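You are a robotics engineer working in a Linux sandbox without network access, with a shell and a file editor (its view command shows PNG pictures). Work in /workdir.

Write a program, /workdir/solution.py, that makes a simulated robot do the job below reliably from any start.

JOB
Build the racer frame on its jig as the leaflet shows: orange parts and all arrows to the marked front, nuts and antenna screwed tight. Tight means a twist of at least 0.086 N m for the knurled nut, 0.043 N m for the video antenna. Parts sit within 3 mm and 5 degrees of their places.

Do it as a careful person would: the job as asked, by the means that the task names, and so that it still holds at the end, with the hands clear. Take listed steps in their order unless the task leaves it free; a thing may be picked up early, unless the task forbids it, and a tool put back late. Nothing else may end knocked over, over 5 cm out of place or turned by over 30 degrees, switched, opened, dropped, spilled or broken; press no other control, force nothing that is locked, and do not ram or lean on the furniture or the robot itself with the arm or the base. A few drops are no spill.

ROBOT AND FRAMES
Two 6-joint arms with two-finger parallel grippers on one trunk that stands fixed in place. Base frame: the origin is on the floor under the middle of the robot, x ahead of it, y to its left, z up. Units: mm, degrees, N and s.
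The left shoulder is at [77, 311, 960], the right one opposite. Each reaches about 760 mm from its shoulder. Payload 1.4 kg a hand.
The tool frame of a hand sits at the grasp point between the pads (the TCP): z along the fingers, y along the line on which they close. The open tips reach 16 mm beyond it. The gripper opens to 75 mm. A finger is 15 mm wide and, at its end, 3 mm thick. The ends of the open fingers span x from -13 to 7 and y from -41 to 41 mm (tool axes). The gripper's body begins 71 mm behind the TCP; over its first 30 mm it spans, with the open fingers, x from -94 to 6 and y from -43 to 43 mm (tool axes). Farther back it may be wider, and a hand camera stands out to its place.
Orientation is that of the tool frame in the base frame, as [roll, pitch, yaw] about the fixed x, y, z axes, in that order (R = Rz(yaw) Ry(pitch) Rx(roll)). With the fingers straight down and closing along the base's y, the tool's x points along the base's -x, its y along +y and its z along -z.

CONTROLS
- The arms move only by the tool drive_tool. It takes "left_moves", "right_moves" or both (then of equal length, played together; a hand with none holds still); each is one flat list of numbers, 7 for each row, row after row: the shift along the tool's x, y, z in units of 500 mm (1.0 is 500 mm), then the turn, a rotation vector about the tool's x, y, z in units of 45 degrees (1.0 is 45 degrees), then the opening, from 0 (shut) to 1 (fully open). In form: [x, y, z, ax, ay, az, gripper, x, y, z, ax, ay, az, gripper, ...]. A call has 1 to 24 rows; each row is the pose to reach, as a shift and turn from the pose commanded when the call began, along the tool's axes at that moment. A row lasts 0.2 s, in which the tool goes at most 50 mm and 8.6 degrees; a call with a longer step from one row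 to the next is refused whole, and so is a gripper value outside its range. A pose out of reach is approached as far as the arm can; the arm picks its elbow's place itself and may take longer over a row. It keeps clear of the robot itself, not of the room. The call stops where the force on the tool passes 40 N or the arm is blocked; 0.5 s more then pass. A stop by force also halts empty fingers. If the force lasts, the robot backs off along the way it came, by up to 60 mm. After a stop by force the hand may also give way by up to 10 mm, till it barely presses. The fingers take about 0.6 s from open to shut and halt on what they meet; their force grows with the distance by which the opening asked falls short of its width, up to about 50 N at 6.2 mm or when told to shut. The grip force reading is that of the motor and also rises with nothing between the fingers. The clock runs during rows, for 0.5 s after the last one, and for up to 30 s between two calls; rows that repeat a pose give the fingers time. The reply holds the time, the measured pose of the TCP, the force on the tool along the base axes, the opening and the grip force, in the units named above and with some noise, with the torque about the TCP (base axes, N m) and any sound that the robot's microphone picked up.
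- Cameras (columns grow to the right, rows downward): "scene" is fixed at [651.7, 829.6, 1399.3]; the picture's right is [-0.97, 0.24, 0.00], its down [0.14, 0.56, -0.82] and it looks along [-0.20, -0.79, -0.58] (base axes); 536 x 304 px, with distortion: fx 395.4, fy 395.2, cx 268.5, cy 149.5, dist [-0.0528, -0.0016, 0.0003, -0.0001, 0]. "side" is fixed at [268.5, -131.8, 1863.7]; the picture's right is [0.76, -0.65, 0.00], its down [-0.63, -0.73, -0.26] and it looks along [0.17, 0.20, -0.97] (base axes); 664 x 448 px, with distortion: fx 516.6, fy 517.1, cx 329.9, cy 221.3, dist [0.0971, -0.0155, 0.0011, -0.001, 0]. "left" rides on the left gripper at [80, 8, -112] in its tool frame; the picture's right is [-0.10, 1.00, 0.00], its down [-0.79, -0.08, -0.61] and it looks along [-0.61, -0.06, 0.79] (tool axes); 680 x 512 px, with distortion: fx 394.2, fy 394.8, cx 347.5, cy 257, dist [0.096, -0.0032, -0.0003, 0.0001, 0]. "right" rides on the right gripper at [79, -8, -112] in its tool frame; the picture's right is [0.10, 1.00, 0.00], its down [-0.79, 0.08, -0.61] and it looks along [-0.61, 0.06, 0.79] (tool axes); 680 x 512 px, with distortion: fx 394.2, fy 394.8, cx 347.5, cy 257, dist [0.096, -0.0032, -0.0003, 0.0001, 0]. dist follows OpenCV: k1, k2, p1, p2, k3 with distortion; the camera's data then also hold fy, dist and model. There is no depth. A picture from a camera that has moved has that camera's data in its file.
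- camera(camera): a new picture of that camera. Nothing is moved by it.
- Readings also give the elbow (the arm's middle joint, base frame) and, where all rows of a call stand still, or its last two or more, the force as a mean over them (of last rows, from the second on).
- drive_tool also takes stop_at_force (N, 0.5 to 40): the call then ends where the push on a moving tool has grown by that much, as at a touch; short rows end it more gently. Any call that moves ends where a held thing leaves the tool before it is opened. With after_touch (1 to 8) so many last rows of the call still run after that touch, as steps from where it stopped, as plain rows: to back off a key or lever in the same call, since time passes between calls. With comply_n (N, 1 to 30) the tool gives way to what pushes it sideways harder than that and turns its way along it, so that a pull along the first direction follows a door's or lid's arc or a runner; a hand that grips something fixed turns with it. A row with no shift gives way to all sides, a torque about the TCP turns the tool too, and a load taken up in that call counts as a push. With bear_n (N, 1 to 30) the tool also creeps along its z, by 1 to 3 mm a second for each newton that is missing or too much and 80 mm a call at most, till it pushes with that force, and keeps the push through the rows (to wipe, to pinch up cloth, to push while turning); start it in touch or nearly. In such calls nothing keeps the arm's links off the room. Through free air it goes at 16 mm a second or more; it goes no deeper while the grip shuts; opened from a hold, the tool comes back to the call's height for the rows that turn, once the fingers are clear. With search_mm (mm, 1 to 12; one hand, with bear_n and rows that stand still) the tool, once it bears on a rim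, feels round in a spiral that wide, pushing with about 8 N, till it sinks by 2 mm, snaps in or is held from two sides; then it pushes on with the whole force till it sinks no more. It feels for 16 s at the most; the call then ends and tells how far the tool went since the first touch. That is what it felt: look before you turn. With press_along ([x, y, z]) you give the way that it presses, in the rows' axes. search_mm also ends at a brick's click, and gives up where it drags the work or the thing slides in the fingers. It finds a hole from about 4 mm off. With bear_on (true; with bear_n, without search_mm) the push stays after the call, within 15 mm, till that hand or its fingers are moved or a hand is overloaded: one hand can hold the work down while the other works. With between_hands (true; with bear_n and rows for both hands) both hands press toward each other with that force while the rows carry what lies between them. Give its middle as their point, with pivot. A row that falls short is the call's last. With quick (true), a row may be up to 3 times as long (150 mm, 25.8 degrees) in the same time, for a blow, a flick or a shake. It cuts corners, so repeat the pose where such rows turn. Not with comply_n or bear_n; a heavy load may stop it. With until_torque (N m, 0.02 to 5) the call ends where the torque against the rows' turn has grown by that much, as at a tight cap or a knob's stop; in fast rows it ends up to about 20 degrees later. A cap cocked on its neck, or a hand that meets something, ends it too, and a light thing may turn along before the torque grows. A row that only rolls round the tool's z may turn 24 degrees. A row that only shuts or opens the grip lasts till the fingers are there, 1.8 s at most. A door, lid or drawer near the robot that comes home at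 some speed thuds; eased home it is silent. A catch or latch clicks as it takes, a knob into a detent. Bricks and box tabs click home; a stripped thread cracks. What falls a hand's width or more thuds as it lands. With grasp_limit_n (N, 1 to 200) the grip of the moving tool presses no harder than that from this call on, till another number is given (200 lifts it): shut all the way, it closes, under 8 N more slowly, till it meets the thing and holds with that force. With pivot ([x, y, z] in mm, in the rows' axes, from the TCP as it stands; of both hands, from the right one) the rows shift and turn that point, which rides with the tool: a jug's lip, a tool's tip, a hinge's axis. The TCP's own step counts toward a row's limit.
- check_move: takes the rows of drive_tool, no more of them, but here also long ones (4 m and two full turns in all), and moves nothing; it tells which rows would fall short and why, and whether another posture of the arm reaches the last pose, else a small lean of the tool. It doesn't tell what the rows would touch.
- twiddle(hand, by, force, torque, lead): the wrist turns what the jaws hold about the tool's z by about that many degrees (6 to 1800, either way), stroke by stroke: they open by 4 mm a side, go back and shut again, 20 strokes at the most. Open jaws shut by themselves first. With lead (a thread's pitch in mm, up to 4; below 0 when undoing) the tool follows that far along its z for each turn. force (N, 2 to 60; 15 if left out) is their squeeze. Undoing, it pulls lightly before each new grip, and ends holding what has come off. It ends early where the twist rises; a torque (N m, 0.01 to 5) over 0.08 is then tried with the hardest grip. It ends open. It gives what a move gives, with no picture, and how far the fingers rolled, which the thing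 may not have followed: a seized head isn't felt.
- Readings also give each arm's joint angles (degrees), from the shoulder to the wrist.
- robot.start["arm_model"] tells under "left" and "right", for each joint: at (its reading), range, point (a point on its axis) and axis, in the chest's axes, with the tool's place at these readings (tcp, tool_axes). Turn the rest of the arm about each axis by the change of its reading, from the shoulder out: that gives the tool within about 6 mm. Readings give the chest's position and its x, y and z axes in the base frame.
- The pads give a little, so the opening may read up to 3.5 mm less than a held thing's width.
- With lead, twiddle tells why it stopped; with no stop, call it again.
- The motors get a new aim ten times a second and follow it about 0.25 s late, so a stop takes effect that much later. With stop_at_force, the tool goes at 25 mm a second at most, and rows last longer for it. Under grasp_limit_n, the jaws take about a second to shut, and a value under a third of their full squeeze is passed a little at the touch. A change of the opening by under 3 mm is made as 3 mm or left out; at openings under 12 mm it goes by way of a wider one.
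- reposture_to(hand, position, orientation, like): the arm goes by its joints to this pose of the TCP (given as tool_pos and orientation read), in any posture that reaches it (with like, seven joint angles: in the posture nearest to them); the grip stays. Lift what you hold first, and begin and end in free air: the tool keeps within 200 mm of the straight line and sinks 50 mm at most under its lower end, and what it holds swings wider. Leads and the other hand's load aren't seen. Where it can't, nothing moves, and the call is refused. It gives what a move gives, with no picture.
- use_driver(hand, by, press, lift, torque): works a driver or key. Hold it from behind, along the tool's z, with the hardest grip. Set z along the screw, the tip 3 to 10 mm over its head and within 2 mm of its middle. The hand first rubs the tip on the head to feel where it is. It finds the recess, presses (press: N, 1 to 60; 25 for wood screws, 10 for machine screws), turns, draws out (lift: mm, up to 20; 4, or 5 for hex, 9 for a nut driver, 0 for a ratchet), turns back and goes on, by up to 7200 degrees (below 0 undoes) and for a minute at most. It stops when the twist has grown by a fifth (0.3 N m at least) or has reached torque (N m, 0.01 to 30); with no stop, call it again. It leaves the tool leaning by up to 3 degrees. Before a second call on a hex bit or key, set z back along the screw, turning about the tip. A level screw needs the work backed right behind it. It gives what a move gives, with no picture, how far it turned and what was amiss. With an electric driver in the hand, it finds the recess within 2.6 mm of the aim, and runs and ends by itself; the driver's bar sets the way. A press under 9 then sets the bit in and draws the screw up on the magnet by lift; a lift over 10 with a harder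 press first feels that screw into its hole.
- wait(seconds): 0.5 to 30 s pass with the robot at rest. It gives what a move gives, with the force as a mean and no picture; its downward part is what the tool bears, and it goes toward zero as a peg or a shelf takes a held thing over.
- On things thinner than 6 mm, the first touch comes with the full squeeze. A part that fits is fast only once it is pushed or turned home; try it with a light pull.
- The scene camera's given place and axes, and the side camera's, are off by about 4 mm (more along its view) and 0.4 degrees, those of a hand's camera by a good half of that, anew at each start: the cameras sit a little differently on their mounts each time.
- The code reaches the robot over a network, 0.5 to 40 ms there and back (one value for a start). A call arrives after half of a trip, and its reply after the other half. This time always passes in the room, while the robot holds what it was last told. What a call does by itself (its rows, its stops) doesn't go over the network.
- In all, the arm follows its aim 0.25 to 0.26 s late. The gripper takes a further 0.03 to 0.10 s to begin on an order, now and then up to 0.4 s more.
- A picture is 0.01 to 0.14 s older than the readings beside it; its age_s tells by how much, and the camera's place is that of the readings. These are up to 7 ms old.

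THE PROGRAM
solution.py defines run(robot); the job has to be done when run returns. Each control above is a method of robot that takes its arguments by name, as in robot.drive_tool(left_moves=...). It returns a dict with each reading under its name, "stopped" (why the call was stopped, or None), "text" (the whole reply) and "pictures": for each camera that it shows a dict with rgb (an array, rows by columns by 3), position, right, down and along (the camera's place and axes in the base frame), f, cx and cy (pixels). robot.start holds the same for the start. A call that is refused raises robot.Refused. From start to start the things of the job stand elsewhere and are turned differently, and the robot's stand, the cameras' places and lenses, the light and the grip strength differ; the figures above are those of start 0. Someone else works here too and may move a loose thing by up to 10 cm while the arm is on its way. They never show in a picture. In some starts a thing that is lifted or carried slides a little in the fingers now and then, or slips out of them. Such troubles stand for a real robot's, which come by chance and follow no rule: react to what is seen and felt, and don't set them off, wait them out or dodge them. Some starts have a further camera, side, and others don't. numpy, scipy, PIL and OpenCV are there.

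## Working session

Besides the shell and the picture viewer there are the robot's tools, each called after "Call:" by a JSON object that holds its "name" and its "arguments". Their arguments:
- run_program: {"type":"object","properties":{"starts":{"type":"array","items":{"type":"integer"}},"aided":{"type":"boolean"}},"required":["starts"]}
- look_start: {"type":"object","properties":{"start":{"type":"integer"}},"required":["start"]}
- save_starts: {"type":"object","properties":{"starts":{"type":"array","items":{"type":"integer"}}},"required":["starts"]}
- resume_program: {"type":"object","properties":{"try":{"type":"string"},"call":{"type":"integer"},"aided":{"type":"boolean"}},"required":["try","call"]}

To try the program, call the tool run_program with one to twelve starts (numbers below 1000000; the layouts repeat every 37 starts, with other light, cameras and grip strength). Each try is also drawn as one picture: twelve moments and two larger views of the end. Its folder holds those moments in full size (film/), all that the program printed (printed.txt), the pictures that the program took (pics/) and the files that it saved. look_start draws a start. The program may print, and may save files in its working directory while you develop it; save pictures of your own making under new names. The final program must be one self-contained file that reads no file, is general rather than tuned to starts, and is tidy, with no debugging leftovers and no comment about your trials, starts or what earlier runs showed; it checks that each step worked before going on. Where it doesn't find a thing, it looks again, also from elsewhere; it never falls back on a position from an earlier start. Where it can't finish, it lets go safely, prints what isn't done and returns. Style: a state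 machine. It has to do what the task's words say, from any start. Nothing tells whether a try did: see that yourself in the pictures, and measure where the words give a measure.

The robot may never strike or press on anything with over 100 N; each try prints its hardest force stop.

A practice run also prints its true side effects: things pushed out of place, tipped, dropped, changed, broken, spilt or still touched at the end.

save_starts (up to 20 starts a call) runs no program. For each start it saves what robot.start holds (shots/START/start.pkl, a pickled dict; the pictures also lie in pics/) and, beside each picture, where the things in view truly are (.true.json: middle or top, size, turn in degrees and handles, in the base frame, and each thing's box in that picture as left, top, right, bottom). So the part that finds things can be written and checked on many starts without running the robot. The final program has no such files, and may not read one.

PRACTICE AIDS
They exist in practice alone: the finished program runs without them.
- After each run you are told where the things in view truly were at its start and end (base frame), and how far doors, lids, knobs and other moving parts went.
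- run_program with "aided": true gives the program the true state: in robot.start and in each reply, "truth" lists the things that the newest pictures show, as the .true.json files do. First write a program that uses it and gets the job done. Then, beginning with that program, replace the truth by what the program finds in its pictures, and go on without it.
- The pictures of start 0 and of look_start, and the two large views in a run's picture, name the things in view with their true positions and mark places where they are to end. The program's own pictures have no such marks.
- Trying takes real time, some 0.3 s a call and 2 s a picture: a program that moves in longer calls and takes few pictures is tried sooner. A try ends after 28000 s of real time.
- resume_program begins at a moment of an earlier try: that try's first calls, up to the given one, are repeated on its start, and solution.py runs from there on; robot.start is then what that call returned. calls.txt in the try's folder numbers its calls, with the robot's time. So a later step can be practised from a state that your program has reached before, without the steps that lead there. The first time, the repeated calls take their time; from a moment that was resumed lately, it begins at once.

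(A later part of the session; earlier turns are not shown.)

```bash
cd /workdir && cat src/40_arm.py
```

```text
# ---------------------------------------------------------------- the arms

UPPER, FORE, ELBOW_BEND, WRIST, SHOULDER_OUT = 264.0, 252.2, 13.77 * DEG, 74.0, 20.0
TCP_FROM_WRIST = np.array([44.0, 0.0, 166.3])
DOWN = np.diag([-1.0, 1.0, -1.0])
LOWEST = np.array([-140, -88, 30, -88, -88, -118]) * DEG
HIGHEST = np.array([140, 118, 175, 88, 88, 118]) * DEG
OPEN = 75.0
SLAB_FRONT, SLAB_TOP, SLAB_BOTTOM, PEDESTAL = 100.0, -110.0, -160.0, 45.0
HAND_BALLS = np.array([(-44, 0, -175, 48), (-44, 0, -130, 48), (30, 0, -122, 28), (76, 0, -120, 30)], float)


def hand_pose(point, yaw, tilt):
    """The tool at a point: its fingers lean forward by tilt, and forward is at yaw."""
    return pose(point) @ turn(y=-tilt, z=yaw) @ pose(R=DOWN)


def forward(q):
    """Tool pose in the shoulder's frame, its Jacobian (tool frame) and the joints' loads."""
    swing = turn(z=q[0] / DEG)[:3, :3]
    out, across = swing[:, 0], swing[:, 1]
    pitch = q[1] + q[2] + q[3] - math.pi
    shoulder = SHOULDER_OUT * out
    elbow = shoulder + UPPER * (math.sin(q[1]) * out + math.cos(q[1]) * UP)
    fore = q[1] + q[2] - ELBOW_BEND
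    wrist = elbow + FORE * (math.sin(fore) * out + math.cos(fore) * UP)
    link = swing @ rotation([0, pitch, 0])
    centre = wrist - WRIST * link[:, 2]
    R = link @ rotation([q[4], 0, 0]) @ rotation([0, 0, q[5]]) @ DOWN
    tcp = centre + R @ TCP_FROM_WRIST
    points = np.array([0 * UP, shoulder, elbow, wrist, centre, centre])
    axes = np.array([UP, across, across, across, link[:, 0], -R[:, 2]])
    J = np.vstack([R.T @ np.cross(axes, tcp - points).T, R.T @ axes.T])
    masses = np.array([0, 1.2, 1.0, 0.4, 0.4, 0.7])
    middles = np.array([shoulder, (shoulder + elbow) / 2, (elbow + wrist) / 2, (wrist + centre) / 2,
                        centre, tcp + R @ [-40, 0, -90]])
    levers = np.cumsum((masses[:, None] * middles)[::-1], 0)[::-1] - np.cumsum(masses[::-1])[::-1, None] * points
    return pose(tcp, R), J, (np.cross(levers, -0.00981 * UP) * axes).sum(1)


def backward(T, least_bend=0.0):
    """Joint angles for tool poses in the shoulder's frame, and the degrees left to any limit."""
    R = T[..., :3, :3] @ DOWN
    centre = T[..., :3, 3] - T[..., :3, :3] @ TCP_FROM_WRIST
    swing = np.arctan2(centre[..., 1], centre[..., 0])
    c, s = np.cos(swing)[..., None], np.sin(swing)[..., None]
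    out, across = c * R[..., 0, :] + s * R[..., 1, :], c * R[..., 1, :] - s * R[..., 0, :]
    pitch = np.arctan2(out[..., 2], R[..., 2, 2])
    u = np.hypot(centre[..., 0], centre[..., 1]) + WRIST * np.sin(pitch) - SHOULDER_OUT
    z = centre[..., 2] + WRIST * np.cos(pitch)
    cosine = (u * u + z * z - UPPER ** 2 - FORE ** 2) / (2 * UPPER * FORE)
    bend = np.arccos(np.clip(cosine, -1, math.cos(least_bend)))
    upper = np.arctan2(u, z) - np.arctan2(FORE * np.sin(bend), UPPER + FORE * np.cos(bend))
    elbow = bend + ELBOW_BEND
    q = np.stack([swing, upper, elbow, pitch + math.pi - upper - elbow,
                  -np.arcsin(np.clip(across[..., 2], -1, 1)), np.arctan2(across[..., 0], across[..., 1])], -1)
    room = np.minimum(q - LOWEST, HIGHEST - q).min(-1) / DEG
    return q, room - 100 * np.maximum(cosine - 1, 0)


def body_gap(T):
    """For tool poses in the shoulder's frame, the hand's gap to the slab and the pedestal under the arm."""
    x, y, z = np.moveaxis(T[..., :3, :3] @ HAND_BALLS[:, :3].T + T[..., :3, 3:], -2, 0)
    slab = np.hypot(np.maximum(x - SLAB_FRONT, 0), np.maximum(np.maximum(z - SLAB_TOP, SLAB_BOTTOM - z), 0))
    return (np.minimum(slab, np.hypot(x, y) - PEDESTAL) - HAND_BALLS[:, 3]).min(-1)


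def tool_reading(reply, hand):
    return pose(reply[hand + "_tool_pos"]) @ turn(*reply[hand + "_orientation"])


def between(A, B, mm, degrees):
    """Poses from A (left out) to B, in steps of at most that length and turn."""
    count = max(1, math.ceil(max(norm(B[:3, 3] - A[:3, 3]) / mm, angle_between(A, B) / degrees)))
    return [blend(A, B, (i + 1) / count) for i in range(count)]


def hand_distance(points, opening):
    """Rough signed distance of points (tool frame) from the hand with its camera."""
    x, y, z = points[..., 0], np.abs(points[..., 1]), points[..., 2]

    def box(*sides):
        sides = np.array(sides)
        return np.sqrt((np.maximum(sides, 0) ** 2).sum(0)) + np.minimum(sides.max(0), 0)

    back = np.interp(z, (-71, -55, -40, -20, 0, 16), (-94, -72, -50, -31, -16, -4))
    outer = np.interp(z, (-71, -45, -28, -8, 4, 16), (28, 21.5, 14, 7.2, 4.9, 3)) + opening / 2
    inner = np.interp(z, (-62, -8, 4), (3, 1, 0)) + opening / 2
    finger = box(np.maximum(x - 6.5, 0.78 * (back - x)), np.maximum(inner - y, 0.95 * (y - outer)),
                 np.maximum(z - 16, -71 - z))
    body = box(np.abs(x + 42) - 53, y - max(46, opening / 2 + 28), np.abs(z + 84) - 22)
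    wrist = box(np.abs(x + 50) - 48, y - 48, np.abs(z + 190) - 85)
    camera = box(np.abs(x - 45) - 50, y - 22, np.abs(z + 120) - 20)
    return np.minimum(np.minimum(finger, body), np.minimum(wrist, camera))


def hand_corners(opening):
    """The points of the hand that can come nearest to a flat top (tool frame)."""
    tip, body = opening / 2 + 3, max(46, opening / 2 + 28)
    side = [(6.5, tip, 16), (-4, tip, 16), (-95, body, -62), (11, body, -62), (95, 22, -100), (95, 22, -140)]
    return np.array(side + [(x, -y, z) for x, y, z in side])


class Trouble(Exception):
    """A step that did not work out."""


class Estimate:
    """Something whose errors have their block in the one covariance that all estimates share."""

    SIZE = 6

    def join(self, shared, first):
        self.shared, self.at = shared, slice(first, first + self.SIZE)

    @property
    def cov(self):
        return self.shared[self.at, self.at].copy()

    def loosen(self, cov):
        self.shared[self.at, self.at] += cov

    def forget(self, kept):
        """Keeps only a share of what is known about each error."""
        self.shared[self.at] *= np.reshape(kept, (-1, 1))
        self.shared[:, self.at] *= kept


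class Arm(Estimate):
    """One arm. Its readings are off; the pictures teach by how much.

    The errors are: joint offsets, joint flex under load, the shoulder's pose, the hand's
    pose, and a rest that holds only near the pose of the last picture.
    """

    SIZE = 30
    REST = spread(0.6, 0.15)

    def __init__(self, robot, hand, board):
        start = robot.start
        self.robot, self.hand = robot, hand
        points = start["arm_model"][hand]["point"]
        chest = pose(start["chest position"], np.array(start["chest axes"]).T)
        self.shoulder = chest @ shift(points[0][0], points[0][1], points[1][2])
        self.stand = inv(board) @ self.shoulder
        self.rig = self.mount = inv(tool_reading(start, hand)) @ View(start["pictures"][hand]).given
        self.mount_cov = spread(2.8, 0.25)
        self.fingers = [finger_shape(1), finger_shape(-1)]
        self.errors = np.zeros(self.SIZE)
        self.take(start)
        self.aim = self.pictured = self.read
        self.trim = np.zeros(6)
        self.grip = min(1.0, self.opening / OPEN)
        self.held = self.other = None
        self.stop = ""

    def join(self, shared, first):
        super().join(shared, first)
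        self.loosen(block_diag(np.eye(6) * (2.2 * DEG) ** 2, np.eye(6) * (0.5 * DEG) ** 2,
                               carry(spread(8, 0.6), inv(self.stand)), spread(0.4, 0.25), self.REST))

    def correct(self, step):
        self.errors = self.errors + step

    def age(self):
        """Lets the rest fade by the way gone since the last picture."""
        way = norm(self.read[:3, 3] - self.pictured[:3, 3]) + 3 * angle_between(self.read, self.pictured)
        fade = np.r_[np.ones(24), np.full(6, math.exp(-(way + min(4 * way, 6) + 1) / 200))]
        self.errors, self.pictured = self.errors * fade, self.read
        self.forget(fade)
        self.loosen(block_diag(np.zeros((24, 24)), (1 - fade[-1] ** 2) * self.REST))

    def take(self, reply):
        self.read = inv(self.shoulder) @ tool_reading(reply, self.hand)
        self.opening = reply[self.hand + "_gripper_width"]
        self.squeeze = reply[self.hand + "_gripper_force"]  #D
        self.force = np.array(reply[self.hand + "_force"])
        self.torque = np.array(reply[self.hand + "_torque"])

    def call(self, control, **arguments):
        try:
            reply = getattr(self.robot, control)(**arguments)
        except self.robot.Refused as refusal:
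            raise Trouble(f"a move was refused: {refusal}") from refusal
        if self.hand + "_tool_pos" in reply:
            for arm in (self, self.other):
                arm.take(reply)
        return reply

    def _ends(self):
        e = self.errors
        return self.stand @ untwist(e[12:18]), untwist(e[18:24] + e[24:])

    def model(self, read):
        """The true pose for a reading, and how it changes with the errors."""
        q = backward(read)[0]
        load = forward(q + self.errors[:6])[2]
        T, J, _ = forward(q + self.errors[:6] + self.errors[6:12] * load)
        stand, hand = self._ends()
        return stand @ T @ hand, np.hstack([J, J * load, adjoint(inv(T)), np.eye(6), np.eye(6)])

    def true(self, read):
        return self.model(read)[0]

    @property
    def tool(self):
        return self.true(self.read)

    def joints(self, tools):
        """Joint readings for true poses (flex left out), and the degrees left to any limit or the robot's body."""
        stand, hand = self._ends()
        local = inv(stand) @ tools @ inv(hand)
        q, room = backward(local)
        q = q - self.errors[:6] - self.errors[6:12] * [0, 6, 4, 0.5, 0, 0]
        room = np.where(room < -12, room, np.minimum(q - LOWEST, HIGHEST - q).min(-1) / DEG)
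        return q, np.minimum(room, (body_gap(local) - 18) / 2.5)

    def reading(self, tool):
        stand, hand = self._ends()
        q = backward(inv(stand) @ tool @ inv(hand))[0]
        read = forward(q - self.errors[:6] - self.errors[6:12] * forward(q)[2])[0]
        return forward(backward(read, LOWEST[2] - ELBOW_BEND - DEG)[0])[0]

    def balls(self, tools, opening):
        """For each true pose, the balls (middle, radius) that hold the arm; the last four hold the fingers."""
        stand, hand = self._ends()
        q = backward(inv(stand) @ tools @ inv(hand))[0][:, :, None]
        out = np.hstack([np.cos(q[:, 0]), np.sin(q[:, 0]), 0 * q[:, 0]])
        fore = q[:, 1] + q[:, 2] - ELBOW_BEND
        upper, lower = (mm * (np.sin(a) * out + np.cos(a) * UP) for mm, a in ((UPPER, q[:, 1]), (FORE, fore)))
        links = [SHOULDER_OUT * out + u * upper + v * lower
                 for u, v in ((0.5, 0), (0.75, 0), (1, 0), (1, 0.25), (1, 0.5), (1, 0.75), (1, 1))]
        half = opening / 2
        pairs = [(-68, 14 + half / 2, -84, 38), (-16, 14 + half / 2, -84, 38), (-28, half + 9, -45, 30), (-9, half + 3, -6, 21)]
        own = np.vstack([HAND_BALLS, [(x, side * y, z, r) for x, y, z, r in pairs for side in (1, -1)]])
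        middles = np.concatenate([apply(stand, np.stack(links, 1)),
                                  own[:, :3] @ tools[:, :3, :3].transpose(0, 2, 1) + tools[:, None, :3, 3]], 1)
        return np.dstack([middles, middles[..., 0] * 0 + np.r_[[50] * len(links), own[:, 3]]])

    def spacing(self, tools, opening, others=None):
        """For each true pose, the gap to the other arm as it stands, or in some poses."""
        return self.gaps(tools, opening, others)[0].min((1, 2))

    def gaps(self, tools, opening, others=None):
        """The gaps and the ways from each ball of the other arm to each of this one."""
        other = self.other
        theirs = other.balls(other.tool[None] if others is None else others, other.opening + 6).reshape(-1, 4)
        ours = self.balls(np.array(tools), opening)[:, :, None]
        ways = ours[..., :3] - theirs[:, :3]
        return np.linalg.norm(ways, axis=-1) - ours[..., 3] - theirs[:, 3], ways

    def finger_bodies(self, tool, opening=None):
        half = (opening or self.opening) / 2
        return [(shape, tool @ shift(y=side * half)) for shape, side in zip(self.fingers, (1, -1))]

    def picture(self):
        view = View(self.call("camera", camera=self.hand)["pictures"][self.hand])
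        if self.mount_cov is not None:
            self.calibrate(view)
        return view

    def calibrate(self, view):
        """Finds where the camera sits on the hand, from the fingers' edges."""
        jaws = Shape()
        for shape, T in self.finger_bodies(np.eye(4)):
            jaws.add(shape, T)
        guess = Guess(jaws, inv(self.rig), carry(self.mount_cov, self.rig))
        view.sight(guess, [])
        fit = view.locate(guess, [], 2500, 3)
        note('mount', self.hand, fit.share, twist(inv(self.rig) @ inv(fit.T)))  #D
        if fit.share > 0.55:
            self.mount = inv(fit.T)
            self.mount_cov = None if fit.share > 0.75 else self.mount_cov

    def rows(self, aims):
        """The numbers that drive_tool and check_move take for some poses (as read)."""
        steps = [twist(inv(self.aim) @ aim) for aim in aims]
        return {self.hand + "_moves": [float(v) for step in steps for v in (*step[:3] / 500, *step[3:] / DEG / 45, self.grip)]}

    def drive(self, aims, grip=None, **options):
        """Plays poses (as read) row by row. Tells whether the arm got through unstopped."""
        self.grip = self.grip if grip is None else float(np.clip(grip / OPEN, 0, 1))
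        for first in range(0, len(aims), 24):
            part = aims[first:first + 24]
            reply = self.call("drive_tool", **self.rows(part), **options)
            trace(self, part)  #D
            self.aim = part[-1]
            self.stop = reply["stopped"] or ""
            if self.stop or "out of reach" in reply["text"] or norm(self.read[:3, 3] - self.aim[:3, 3]) > 40:
                note('stopped', self.hand, reply["stopped"], twist(inv(self.aim) @ self.read))  #D
                self.aim, self.trim = self.read, np.zeros(6)
                return False
        return True

    def meets_other(self, tools, others=()):
        """Whether the robot would hold back this arm on a way, or then the other on a way of its own."""
        ours = [self.reading(T) for T in thin(np.array(tools), 14)]
        theirs = [self.other.reading(T) for T in others]
        try:
            reply = self.robot.check_move(**self.rows(ours + ours[-1:] * len(theirs)),
                                          **self.other.rows([self.other.aim] * len(ours) + theirs))
        except self.robot.Refused:
            return True
        return "other arm" in reply["text"]

    def move(self, tools, grip=None, mm=40, degrees=7.5, wait=0, hold=0, **options):
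        """Goes through true poses, with the trim that makes up for the joints' drag."""
        aims = [self.aim] * wait
        for tool in tools:
            aim = self.reading(pose(tool[:3, 3] + self.trim[:3], rotation(self.trim[3:]) @ tool[:3, :3]))
            aims += between(aims[-1] if aims else self.aim, aim, mm, degrees)
        return self.drive(aims + aims[-1:] * hold, grip, **options)

    def miss(self, tool):
        """The shift and turn (world axes) that are left to a true pose."""
        now = self.tool
        return np.concatenate([tool[:3, 3] - now[:3, 3], rotvec(tool[:3, :3] @ now[:3, :3].T)])

    def retrim(self, gain=0.7):
        """Takes a share of the hand's present lag behind its aim into the trim."""
        most = np.array([8, 8, 16, 3 * DEG, 3 * DEG, 3 * DEG])
        self.trim = np.clip(self.trim + gain * (self.miss(self.true(self.aim)) - self.trim), -most, most)

    def off(self, tool, points):
        """How far the worst of some points of the tool is off sideways, and their mean height."""
        off = apply(self.tool, points) - apply(tool, points)
        note('  off', off.mean(0), -self.miss(tool)[3:] / DEG, 'worst', np.linalg.norm(off[:, :2], axis=1).max(), 'trim', self.trim * [1, 1, 1, 57, 57, 57], 'F', self.force)  #D
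        return np.linalg.norm(off[:, :2], axis=1).max(), off[:, 2].mean()

    def settle(self, tool, across=1.0, along=1.0, tries=6, points=np.zeros((1, 3)), grip=None):
        """Nudges the tool till some points of it are that near their places, across and along z."""
        for _ in range(tries):
            if not self.move([tool], grip, mm=6, degrees=2, hold=1):
                raise Trouble("the hand ran into something")
            sideways, height = self.off(tool, points)
            if sideways < across and abs(height) < along:
                return True
            self.retrim(np.array([0.7, 0.7, 0.7 * (abs(height) > along / 2), 0.6, 0.6, 0.6]))
        return False

    def jaws(self, opening, rows=3, **options):
        self.drive([self.aim] * rows, opening, **options)
```

```bash
cd /workdir && cat src/60_world.py; cat dev/hook.py dev/note.py dev/s.sh dev/m.py dev/ed.py
```

```text
# ---------------------------------------------------------------- the bench as it is known

MAT_LEVEL = -11.0
SEEN_WELL, SEEN_BADLY = 0.55, 0.36


def on_board(points, margin=0.0):
    x, y = np.asarray(points)[..., 0], np.asarray(points)[..., 1]
    return (np.abs(x + 30) < 150 + margin) & (np.abs(y) < 340 + margin)


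def ground(points, margin=0.0):
    return np.where(on_board(points, margin), 0.0, MAT_LEVEL)


def support(points, margin=0.0):
    """The level of the highest fixed top under any of some points."""
    x, y = points[:, 0], points[:, 1]
    tops = [top for x0, x1, middle, top in RAILS
            if ((x > x0 - margin) & (x < x1 + margin) & (np.abs(y - middle) < 4 + margin)).any()]
    return max(tops, default=ground(points, margin).max())


def doubt_about(T, point, mm, degrees):
    """Covariance in T's own frame of shifts and turns along the world's axes about its point."""
    return carry(spread(np.array(mm), np.array(degrees)), inv(T) @ pose(apply(T, point)))


def find_board(robot):
    """The board's pose in the base frame, from the fixed cameras."""
    shape = Shape()
    shape.add(board_shape(), np.eye(4))
    shape.add(base_shape(), np.eye(4))
    shape.edges = np.vstack([shape.edges[shape.edges[:, 2] < 0.1], shape.edges[shape.edges[:, 2] > 0.1][::6]])
    shape.spots = np.vstack([shape.spots[shape.spots[:, 6] >= MAT], shape.spots[shape.spots[:, 6] < MAT][::5]])
    best = None
    for name in ("scene", "side"):
        if name not in robot.start["pictures"]:
            continue
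        view = View(robot.start["pictures"][name])
        guess = Guess(shape, inv(view.given) @ shift(520, 0, 740), spread(np.array([80, 100, 10]), np.array([0.3, 0.3, 3])))
        view.sight(guess, [])
        guess = view.locate(guess, [], 8000, 4)
        if best is None or guess.quality > best[0]:
            best = guess.quality, view.given @ guess.T
    note('board', best[0], twist(best[1]))  #D
    return best[1]


class World:
    """The board, the parts and the two arms: one Kalman filter, fed by the hands' pictures."""

    def __init__(self, robot):
        self.robot = robot
        self.board, self.slab = board_shape(), Shape()
        self.slab.slab(oblong(-140, SLAB_FRONT + 5, -740, 740), SLAB_BOTTOM, SLAB_TOP + 5)
        self.kinds = all_kinds()
        counts = dict(orange=2, blue=2, nut=4)
        self.things = [Thing(kind) for key, kind in self.kinds.items() for _ in range(counts.get(key, 1))]
        self.frame = Thing(Kind("bottom plate", base_shape(), GREY, 30, [], [((0, 0, 99), (0,), 1, (1,), 0)], []))
        leaflet = [(145 + 0.7 * z, y, z - 11) for y in range(-270, 271, 15) for z in range(0, 271, 15)]
        tray = [(x, y, 15) for x in range(135, 270, 15) for y in range(240, 390, 15)]
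        rim = [(-180, y, 0) for y in range(-340, 341, 3)] + [(x, y, 0) for x in range(-180, 121, 3) for y in (-340, 340)]
        self.fixtures = np.vstack([self.board.cloud(self.board.solids[1:]), leaflet, tray, rim])
        place = find_board(robot)
        self.arms = left, right = [Arm(robot, hand, place) for hand in ("left", "right")]
        left.other, right.other = right, left
        self.estimates = [left, right, self.frame] + self.things
        ends = np.cumsum([estimate.SIZE for estimate in self.estimates])
        self.cov = np.zeros((ends[-1], ends[-1]))
        for estimate, end in zip(self.estimates, ends):
            estimate.join(self.cov, end - estimate.SIZE)
        self.frame.T, self.frame.goal = np.eye(4), np.eye(4)
        self.disturb()

    def lying(self):
        return [thing for thing in [self.frame] + self.things if thing.lying]

    def missing(self):
        return [thing for thing in self.things if thing.T is None]

    def mounted(self):
        return [thing for thing in self.lying() if thing.goal is not None]

    def disturb(self, tilt=0.15):
        """Allows for what a touch may have done to the frame and the parts on it."""
        H = np.zeros((len(self.cov), 6))
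        for thing in self.mounted():
            H[thing.at] = adjoint(inv(thing.T) @ shift(z=19))
            thing.loosen(doubt_about(thing.T, thing.kind.middle, [0.2, 0.2, 0.1], [0.2, 0.2, 0.4]) * (thing is not self.frame))
        self.cov += H @ spread(np.array([0.4, 0.4, 0.1 + 0.25 * tilt]), np.array([tilt, 0.4 * tilt, 0.3])) @ H.T

    def obstacles(self, but=()):
        return np.vstack([self.fixtures] + [apply(t.T, t.kind.cloud) for t in self.lying() if t not in but])

    def placed(self, thing):
        """The pose of a thing (None: of the board) in the world, and how all the errors move it."""
        H = np.zeros((6, len(self.cov)))
        if thing is None:
            return np.eye(4), H
        H[:, thing.at] = np.eye(6)
        if not thing.holder:
            return thing.T, H
        tool, J = thing.holder.model(thing.holder.read)
        H[:, thing.holder.at] = adjoint(inv(thing.T)) @ J
        return tool @ thing.T, H

    def expected(self, arm, thing):
        """The same in the frame of an arm's camera."""
        T, H = self.placed(thing)
        tool, J = arm.model(arm.read)
        H[:, arm.at] -= adjoint(inv(T) @ tool) @ J
        return inv(tool @ arm.mount) @ T, H

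    def look(self, *arms, wanted=None):
        """Takes a picture with each of some arms and learns from them. Gives each thing's best fit."""
        views = [arm.picture() for arm in arms]
        for arm in self.arms:
            arm.age()
        for thing in self.things:
            if thing.T is not None:
                thing.loosen(doubt_about(thing.T, thing.kind.middle, [0.1, 0.1, 0.1], [0.1, 0.1, 0.1]) * (4 if thing.holder else 1))
        fits = {}
        for arm, view in zip(arms, views):
            for thing, guess in self.study(arm, view, wanted).items():
                if len(guess.edges) > 11 and guess.share > getattr(fits.get(thing), "share", 0):
                    fits[thing] = guess
        return fits

    def study(self, arm, view, wanted):
        """Fits the board and all things to one picture."""
        T, H = self.expected(arm, None)
        board = Guess(self.board, T, H @ self.cov @ H.T)
        other = arm.other
        own = arm.finger_bodies(inv(arm.mount)) + [(self.slab, T @ arm.stand)]
        view.fingers = own + other.finger_bodies(T @ other.tool)
        balls = other.balls(other.tool[None], other.opening)[0, :-4]
        view.balls = np.column_stack([apply(T, balls[:, :3]), balls[:, 3]])
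        places = {thing: self.placed(thing) for thing in [self.frame] + self.things if thing.T is not None}
        guesses = {thing: Guess(thing.kind.shape, T @ P, thing.cov if thing is arm.held else H @ self.cov @ H.T)
                   for thing, (P, H) in places.items() if view.within(apply(T @ P, thing.kind.middle), -150)}
        free = {thing: guess for thing, guess in guesses.items() if thing is not arm.held}

        def bodies(but=None):
            return [(g.shape, g.T) for g in (board, *guesses.values()) if g is not but]

        def sight_all():
            for g in (board, *guesses.values()):
                view.sight(g, bodies(g))

        sight_all()
        if not self.place_camera(view, board, [g for thing, g in free.items() if thing.lying]):
            note('  camera not placed', arm.hand)  #D
            if np.trace(board.doubt[3:, 3:]) > (1.0 * DEG) ** 2:
                film(view, [board, *guesses.values()], arm, self)  #D
                return {}
        for thing, guess in free.items():
            guess.T = guess.prior = board.T @ places[thing][0]
        view.fingers = own + other.finger_bodies(board.T @ other.tool)
        if np.abs(np.subtract(*(view.project(apply(B, arm.tool[:3, 3] * [1, 1, 0])) for B in (board.T, T)))).max() > 5:
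            sight_all()
        board.prior, board.doubt = board.T, board.cov
        view.refine(board, (1.2, 0.8))
        for thing, guess in guesses.items():
            slack = carry(board.doubt, inv(places[thing][0])) * (thing in free)
            guesses[thing] = fit = self.follow(view, thing, guess, slack, bodies(guess),
                                               thing is wanted or thing is self.frame or bool(thing.holder))
            if thing is self.frame and fit.share > SEEN_WELL:
                for rider in set(self.mounted()[1:]) & set(guesses):
                    guesses[rider].T = fit.T @ inv(guess.T) @ guesses[rider].T
        gone = [thing for thing, g in guesses.items() if self.gone(thing, g, thing is wanted)
                or thing is wanted and thing.goal is None and not thing.holder and g.exposed > 0.6
                and self.mistaken(view, thing.kind, g, bodies(g))]
        shown = {thing: g for thing, g in {None: board, **guesses}.items()
                 if g.evidence and g.share > SEEN_BADLY and len(g.edges) > 11 and thing not in gone}
        self.learn(arm, view, shown)
        board.T, H = self.expected(arm, None)
        board.cov = H @ self.cov @ H.T
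        note('look', arm.hand, 'board', board.share, len(board.edges), 'moved', twist(inv(T @ arm.tool) @ board.T @ arm.tool) * [1, 1, 1, 57, 57, 57], ' '.join(f'{t.kind.name[:5]}:{g.share:.2f}/{g.tint:.1f}/{len(g.edges)}' for t, g in guesses.items() if len(g.edges) > 11))  #D
        for thing in gone:
            note('  gone', thing.kind.name)  #D
            del guesses[thing]
            thing.lose()
        for thing in self.missing():
            guess = self.find(view, board, thing, bodies(), thing is wanted)
            if guess:
                guesses[thing] = guess
        film(view, [board, *guesses.values()], arm, self)  #D
        return guesses

    def learn(self, arm, view, fits):
        """The filter's update with the fits in one picture."""
        if not fits:
            return
        informations, pulls = zip(*(view.testimony(guess) for guess in fits.values()))
        information, total = block_diag(*informations), np.zeros(len(self.cov))
        for _ in range(3):
            poses, H = zip(*(self.expected(arm, thing) for thing in fits))
            H = np.vstack(H)
            away = np.concatenate([twist(inv(T) @ guess.T) for T, guess in zip(poses, fits.values())])
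            gain = self.cov @ H.T @ np.linalg.inv(np.eye(len(H)) + information @ H @ self.cov @ H.T)
            step = gain @ (np.concatenate(pulls) + information @ (away + H @ total)) - total
            total = total + step
            for estimate in self.estimates:
                estimate.correct(step[estimate.at])
        cov = self.cov - gain @ information @ H @ self.cov
        self.cov[:] = (cov + cov.T) / 2
        for thing, guess in fits.items():
            if thing:
                thing.near = min(thing.near, norm(apply(guess.T, thing.kind.middle)))

    @staticmethod
    def place_camera(view, board, guesses):
        """Searches the camera's pose with all that lies on the board as one rigid thing."""
        scene = Guess(board.shape, board.T, board.doubt)
        scene.edges = np.vstack([board.edges] + [move_edges(g.edges[::2], inv(board.T) @ g.T) for g in guesses])
        scene.spots = np.vstack([board.spots] + [move_spots(g.spots[::3], inv(board.T) @ g.T) for g in guesses])
        if len(scene.edges) < 30:
            return False
        turns = math.sqrt(np.trace(board.doubt[3:, 3:])) / DEG
        fit = None
        for widen in (1, 0.2, 2.5):
            other = view.locate(scene, None, int(np.clip(4000 * turns ** 1.5, 500, 16000)), 3, 1.6 * widen * board.doubt)
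            fit = other if fit is None or other.share > fit.share else fit
            if fit.share > 0.62:
                break
        if fit.share < (0.5 if turns > 1 else 0.3):
            return False
        board.T, board.cov = fit.T, 3 * fit.cov
        return True

    @staticmethod
    def follow(view, thing, guess, slack, bodies, matters):
        """Brings a guess onto its thing, searching wider if it matters and isn't there."""
        cov = guess.doubt + slack + carry(spread(0.2, 0.2), pose(thing.kind.middle))
        fit = view.locate(guess, None, 300 if matters else 120, 2 if matters else 1, 2 * cov)
        if fit.share < (0.6 if matters else SEEN_BADLY) and len(guess.edges) > 25:
            wide = carry(spread(3, 6), pose(guess.edges[:, :3].mean(0)))
            other = view.locate(guess, bodies, 3000, 3, cov + wide)
            if other.share > max(fit.share + 0.1, SEEN_WELL - 0.05) and len(other.edges) > 0.6 * len(fit.edges):
                note('  jumped', thing.kind.name, fit.share, other.share, twist(inv(guess.T) @ other.T) * [1, 1, 1, 57, 57, 57])  #D
                thing.loosen(wide)
                return other
        return fit

    @staticmethod
    def mistaken(view, kind, guess, bodies):
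        """Whether the kind that looks much like this one fits the place better."""
        if not kind.rival or len(guess.edges) < 25:
            return False
        fits = [Guess(k.shape, guess.T, spread(0.5, 0.5)) for k in (kind, kind.rival)]
        for fit in fits:
            view.sight(fit, bodies)
            view.refine(fit, (1.2, 0.8))
        return fits[1].quality > fits[0].quality + 0.02

    @staticmethod
    def gone(thing, guess, wanted):
        if thing.holder or thing.goal is not None or len(guess.edges) < 25:
            return False
        if wanted:
            return guess.exposed > 0.3 and guess.quality < 0.65
        return guess.exposed > 0.7 and guess.share < SEEN_BADLY and guess.quality < 0.5

    def find(self, view, board, thing, bodies, thorough):
        """Looks all over a picture for a thing whose place isn't known."""
        kind = thing.kind
        best = None
        for rests in (kind.rests[:kind.usual], kind.rests[kind.usual:] if thorough else []):
            for T in self.candidates(view, board, kind, rests, bodies):
                guess = self.fit_resting(view, board, kind, T, bodies)
                if guess and (best is None or guess.quality > best.quality):
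                    best = guess
            if best and best.quality > 0.95:
                break
        if best is None or best.share < SEEN_WELL or best.quality < 0.8:
            return None
        T = inv(board.T) @ best.T
        thing.set(T, 3 * best.cov + carry(board.cov, inv(T)) + carry(spread(0.3, 0.3), pose(kind.middle)))
        thing.near = norm(apply(best.T, kind.middle))
        note('  found', kind.name, T[:3, 3], 'yaw', heading(T), 'lean', lean(T), 'share', best.share, best.tint, best.exposed, 'dist', thing.near)  #D
        return best

    def candidates(self, view, board, kind, rests, bodies):
        """The few poses that best match patches of the kind's colour which nothing explains."""
        eye = inv(board.T)

        def on_level(pixel, z):
            ray = eye[:3, :3] @ view.rays(pixel)[0]
            return eye[:3, 3] + ray * (z - eye[2, 3]) / min(ray[2], -1e-3)

        scale = view.focal[0] / min(400, norm(on_level(view.centre * [1, 0.5], 0) - eye[:3, 3]))
        taken = [apply(t.T, t.kind.cloud[::7]) for t in self.lying() if kind.colour in t.kind.shape.spots[:, 6]]
        taken = cKDTree(np.vstack(taken + [self.fixtures[:1]])[:, :2])
        found = []
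        for pixel in view.peaks(kind.colour, kind.patch * scale, 30) if rests else ():
            point = on_level(pixel, kind.anchor[2])
            seen = apply(board.T, point[None])
            if (not on_board(point, 110) or point[0] > 150 or norm(seen) > 520 or taken.query(point[:2])[0] < 5
                    or not view.uncovered(seen, [body for body in bodies if body[0] is not self.board][-1:])[0]):
                continue
            reach = view.focal[0] / norm(seen) * max(3, 0.5 * kind.patch)
            blur = 2 if reach < 9 else 4
            steps = np.arange(-reach, reach + 1, 0.8 * blur)
            shifts = np.array(list(itertools.product(steps - steps.mean(), repeat=2)))
            for rest in rests:
                anchor = apply(rest, kind.anchor)
                z = support(point + level(circle(kind.radius / 2, 16), 0)) + anchor[2]
                upright = lean(rest) < 1
                for yaw in range(0, max(1, kind.twin) if upright else 360, 6 if kind.radius > 45 else 10):
                    lie = turn(z=yaw) @ pose(-anchor) @ rest
                    scores = view.sweep(kind.shape, board.T @ pose(on_level(pixel, z)) @ lie, shifts, blur)
                    found.append((scores.max(), pose(on_level(pixel + shifts[scores.argmax()], z)) @ lie))
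        chosen = []
        for score, T in sorted(found, key=lambda f: -f[0]):
            if len(chosen) < 3 and score > max(0.75, 0.85 * max(f[0] for f in found)) and all(
                    norm(apply(T, kind.middle) - apply(C, kind.middle)) > 8 or angle_between(T, C) > 25 for C in chosen):
                chosen.append(T)
        return chosen

    def fit_resting(self, view, board, kind, T, bodies):
        """Fits a thing near T: flat on a known level if that agrees, else perched anyhow."""
        def fitted(T, mm, degrees, count):
            guess = Guess(kind.shape, board.T @ T, doubt_about(T, kind.middle, mm, degrees))
            view.sight(guess, bodies)
            return view.locate(guess, bodies, count, 2)

        def on_level(T, z):
            eye, middle = inv(board.T)[:3, 3], apply(T, kind.middle)
            rise = z - apply(T, kind.cloud)[:, 2].min()
            return pose((middle - eye) * rise / (middle - eye)[2]) @ T

        best = fitted(T, [3, 3, 3], [0.3, 0.3, 4], 500)
        if best.exposed < 0.55:
            return None
        rough = inv(board.T) @ best.T
        middle = apply(rough, kind.middle)
        lies = [(z, on_level(rough, z)) for z in (MAT_LEVEL, 0, 7, 8)]
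        lies = [T for z, T in lies if z in (support(apply(T, kind.cloud), m) for m in (-3, 1))]
        if best.share > SEEN_BADLY and lies:
            best = max((fitted(T, [1, 1, 0.3], [0.3, 0.3, 1.5], 100) for T in lies), key=lambda g: g.quality)
        if best.share < 0.7 and kind.radius > 10:
            perched = fitted(T, [4, 4, 5], [11, 11, 8], 4000)
            if perched.share > best.share + 0.07:
                best = perched
        if self.mistaken(view, kind, best, bodies):
            return None
        cloud = apply(inv(board.T) @ best.T, kind.cloud[::3])
        others = [t for t in self.lying() if norm(apply(t.T, t.kind.middle) - middle) < t.kind.radius + kind.radius]
        overlap = max((np.mean(cKDTree(apply(t.T, t.kind.cloud)).query(cloud)[0] < 3) for t in others), default=0)
        return best if best.exposed > 0.55 and len(best.edges) > 20 and overlap < 0.25 else None
import pickle,os,time,json,traceback
class Spy:
    def __init__(s,robot): s.r=robot;s.start=robot.start;s.Refused=robot.Refused;s.truth=None;s.all={}
    def __getattr__(s,name):
        f=getattr(s.r,name)
        def call(**k):
            r=f(**k);NOTE['calls']+=1;NOTE['t']=r.get('t',NOTE['t'])
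            if r.get('truth') and name=='camera': 
                s.truth=r['truth']
                for t in s.truth:
                    s.all={k:v for k,v in s.all.items() if not(v['name']==t['name'] and (t['name'][:3] not in('ora','blu','knu') or norm(np.array(v['centre'])-t['centre'])<12))};s.all[t['name'],tuple(t['centre'])]=t
            if name!='camera':
                extra=[l for l in r.get('text','').split('\n') if l and not l.startswith(('left_','right_','chest','t:','left joints allow','right joints allow','every row is','truth'))]
                if extra: note('  REPLY',name,' | '.join(extra)[:330])
            if name=='camera' and CFG.get('raw',1): RAW[k['camera']]=r['pictures'][k['camera']]
            return r
        return call
RAW={}
CFG=json.load(open('/workdir/dev/cfg.json'))
class P(pickle.Pickler):
    def persistent_id(s,o):
        if isinstance(o,Spy) or type(o).__name__=='NoRobot': return ('robot',)
        if isinstance(o,type) and globals().get(o.__name__) is o: return ('cls',o.__name__)
        if isinstance(o,Kind) and o.name!='bottom plate': return ('kind',o.name)
        if isinstance(o,Station): return ('none',)
class U(pickle.Unpickler):
    def persistent_load(s,p):
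        if p[0]=='robot': return s.robot
        if p[0]=='cls': return globals()[p[1]]
        if p[0]=='none': return None
        return [k for k in s.kinds.values() if k.name==p[1]][0]
def load_state(path,robot):
    u=U(open(path,'rb'));u.robot=robot;u.kinds=all_kinds();return u.load()
def checkpoint(builder,state):
    note('STATE',state.__name__,'wall',round(time.time()-T0),'cpu',round(time.process_time()))
    if state.__name__ in CFG.get('keep',('choose','screw')): P(open(f"ck{NOTE['calls']:04d}.pkl",'wb')).dump((builder,state.__name__,FILM['n']))
    if NOTE['calls']>CFG.get('max_calls',1e9) or len(STEPS)-len(builder.steps)>=CFG.get('max_steps',99) or os.path.exists('stop') or os.path.exists('/workdir/stop') or time.time()-T0>CFG.get('max_wall',1e9): raise KeyboardInterrupt
_look=World.look
def look(self,*arms,wanted=None):
    if CFG.get('raw',1):
        import io;b=io.BytesIO();P(b).dump((self,arms,wanted))
    n=FILM['n'];RAW.clear();out=_look(self,*arms,wanted=wanted)
    if CFG.get('raw',1):
        import zlib
        pics={k:{**p,'rgb':cv2.imencode('.png',p['rgb'])[1]} for k,p in RAW.items()}
        pickle.dump((zlib.compress(b.getvalue(),1),pics,self.robot.truth),open(f'l{n:03d}.pkl','wb'))
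    return out
World.look=look
Builder.defaults=dict(lookups=[],shun=[],effort=0)
def run(robot):
    global T0;T0=time.time()
    spy=Spy(robot);NOTE['file']=open('log.txt','w');FILM['dir']='.'
    try:
        if robot.start.get('t',0)>0:
            path=CFG['resume'];builder,name,FILM['n']=load_state(path,spy);NOTE['calls']=int(path[-8:-4]);state=getattr(builder,name);builder.__dict__.update({**Builder.defaults,**builder.__dict__})
        else: builder=Builder(spy);state=builder.survey
        if 'prepare' in globals(): state=prepare(builder,state) or state
        builder.run(state)
    except KeyboardInterrupt: print('halted')
    except Exception: note(traceback.format_exc());print(traceback.format_exc()[-600:])
    note('END');print('steps left',len(builder.steps))
def trace(arm,aims):
    with open('trace.txt','a') as f: f.write(json.dumps([NOTE['calls'],arm.hand,[backward(a)[0].round(6).tolist() for a in [arm.aim]+list(aims)],backward(arm.read)[0].round(6).tolist(),arm.force.tolist(),arm.torque.tolist(),NOTE['t'],arm.held is not None])+'\n')
TK={'orange motor arm':((-44,0,20),0),'blue motor arm':((-44,0,20),0),'arm clamp':((0,0,1),90),'top plate':((0,0,2),90),'speed controller':((0,0,4),90),'flight controller':((0,0,4),90),'knurled nut':((0,0,5),0),'camera cage':((-19.7,0,15.3),90),'tail mount':((18.2,0,19.4),90),'video antenna':((0,0,27),90),'bottom plate':((0,0,40),90)}
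def truth_report(world,truth,org):
    out=[]
    for th in world.lying():
        c,yaw=TK[th.kind.name];p=apply(th.T,c);ts=[t for t in truth or [] if t['name']==th.kind.name]
        if ts:
            t=min(ts,key=lambda t:norm(np.array(t['centre'])-org-p));d=p-(np.array(t['centre'])-org)
            out.append(f"{th.kind.name[:6]} {d[0]:.1f},{d[1]:.1f},{d[2]:.1f}"+(f",{wrap((heading(th.T)-t['yaw']-yaw)*360/th.kind.twin)*th.kind.twin/360:.0f}d" if th.kind.twin else '')+(f" tilt{t['tilt']}/{lean(th.T):.0f}" if t['tilt'] or lean(th.T)>2 else ''))
    return '; '.join(out)
_choose=Builder.choose
def choose(self):
    st=int(os.getcwd().split('start')[1])%37
    org=np.array(json.load(open('/workdir/dev/origins.json'))[st])
    if self.world.robot.truth: note('TRUTH',truth_report(self.world,list(self.world.robot.all.values()),org),'| missing',[t.kind.name for t in self.world.missing()])
    if CFG.get('survey_only'): raise KeyboardInterrupt
    return _choose(self)
Builder.choose=choose


np.set_printoptions(precision=2,suppress=True,linewidth=200)
NOTE={'file':None,'t':0,'calls':0}
def note(*a):
    s=' '.join(f'{x:.2f}' if isinstance(x,float) else str(x) for x in a)
    if NOTE['file']: NOTE['file'].write(f"[{NOTE['calls']} {NOTE['t']:.0f}] {s}\n");NOTE['file'].flush()
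    elif NOTE.get('print',1): print(s)
FILM={'n':0,'dir':None}
def film(view,guesses,arm,world):
    if not FILM['dir']: return
    im=cv2.resize(view.rgb[...,::-1],None,fx=1.5,fy=1.5,interpolation=cv2.INTER_CUBIC)
    for g in guesses:
        col=(255,255,0) if g.share>.55 else (0,255,255) if g.share>.36 else (255,0,255)
        for u,w in ((view.project(apply(g.T,g.edges[:,:3]))+.5)*1.5).astype(int):
            if 0<=u<im.shape[1] and 0<=w<im.shape[0]: im[w,u]=col
    im=np.ascontiguousarray(im[::-1,::-1]);cv2.putText(im,f"{FILM['n']} call {NOTE['calls']} {arm.hand}",(3,16),0,.55,(0,255,255))
    cv2.imwrite(f"{FILM['dir']}/f{FILM['n']:03d}.jpg",im,[1,92]);note('  film',FILM['n']);FILM['n']+=1
def checkpoint(builder,state): pass
def tdesc(T):
    y=T[:3,1];yaw=np.degrees(np.arctan2(-y[0],y[1]));f=np.array([np.cos(yaw*DEG),np.sin(yaw*DEG),0]);return f'y{yaw:.0f}t{np.degrees(np.arctan2(T[:3,2]@f,-T[2,2])):.0f}'
def tell_plan(b):
    m,th=b.move,b.thing;G=inv(th.T) if th.holder else th.kind.grasps[m.grasp]
    note('PLAN',th.kind.name,f"cost {m.cost:.1f} {m.arm.hand} G{G[:3,3].round(1)} "+(tdesc(m.tool)+f' open {m.opening}' if m.tool is not None else 'held')+f" > {tdesc(m.place@G)} "+(f"seat rel {m.detail}" if m.station.seat else f"@{m.place[0,3]:.0f},{m.place[1,3]:.0f}"))
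def trace(arm,aims): pass
def true_turn(thing,world):
    tr=getattr(world.robot,'truth',None) or [];b=[t for t in tr if t['name']=='top plate']
    if not b: return ''
    ts=[t for t in tr if t['name']==thing.kind.name and norm((np.array(t['centre'])-b[0]['centre']-thing.goal[:3,3])[:2])<12]
    return ' '.join(f"TRUE z{t['centre'][2]:.0f} y{t['yaw']:.0f} t{t['tilt']}" for t in ts)+' arms '+' '.join(f"{wrap(4*t['yaw']-180)/4:.0f}" for t in tr if 'motor' in t['name'])
for d in /workdir/runs/$1*; do echo == $d; grep "PLAN\|SEATED\|TROUBLE\|engaged\|stopped\|REPLY\|gone\|not placed\|END\|Error\|jumped\|NOTE" $d/log.txt | grep -v "held > .*seat" | cut -c1-${2:-170} | head -${3:-30}; grep STATE $d/log.txt | tail -1; done
import sys,cv2,numpy as np,glob
# usage: m.py rundir cols scale idx[:x0,y0,x1,y1]...
run=glob.glob(f'/workdir/runs/{sys.argv[1]}*')[0];cols=int(sys.argv[2]);sc=float(sys.argv[3]);ims=[];crop=None
for a in sys.argv[4:]:
    if ':' in a: a,c=a.split(':');crop=list(map(int,c.split(','))) if c else None
    im=cv2.imread(f'{run}/f{int(a):03d}.jpg')
    if crop: im=im[crop[1]:crop[3],crop[0]:crop[2]]
    im=cv2.resize(im,None,fx=sc,fy=sc,interpolation=cv2.INTER_CUBIC if sc>1 else cv2.INTER_AREA)
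    if crop: cv2.putText(im,a,(3,14),0,.5,(0,255,255))
    ims.append(im)
H=max(i.shape[0] for i in ims);W=max(i.shape[1] for i in ims)
ims=[cv2.copyMakeBorder(i,0,H-i.shape[0],0,W-i.shape[1],0) for i in ims]
while len(ims)%cols: ims.append(ims[0]*0)
cv2.imwrite('/workdir/view/m.png',np.vstack([np.hstack(ims[i:i+cols]) for i in range(0,len(ims),cols)]))
def sub(f,a,b,n=1):
    import glob
    f=glob.glob(f'/workdir/src/{f}*')[0]
    s=open(f).read();assert a in s,(f,a);assert n!=1 or s.count(a)==1,('many',f,a);open(f,'w').write(s.replace(a,b))
```

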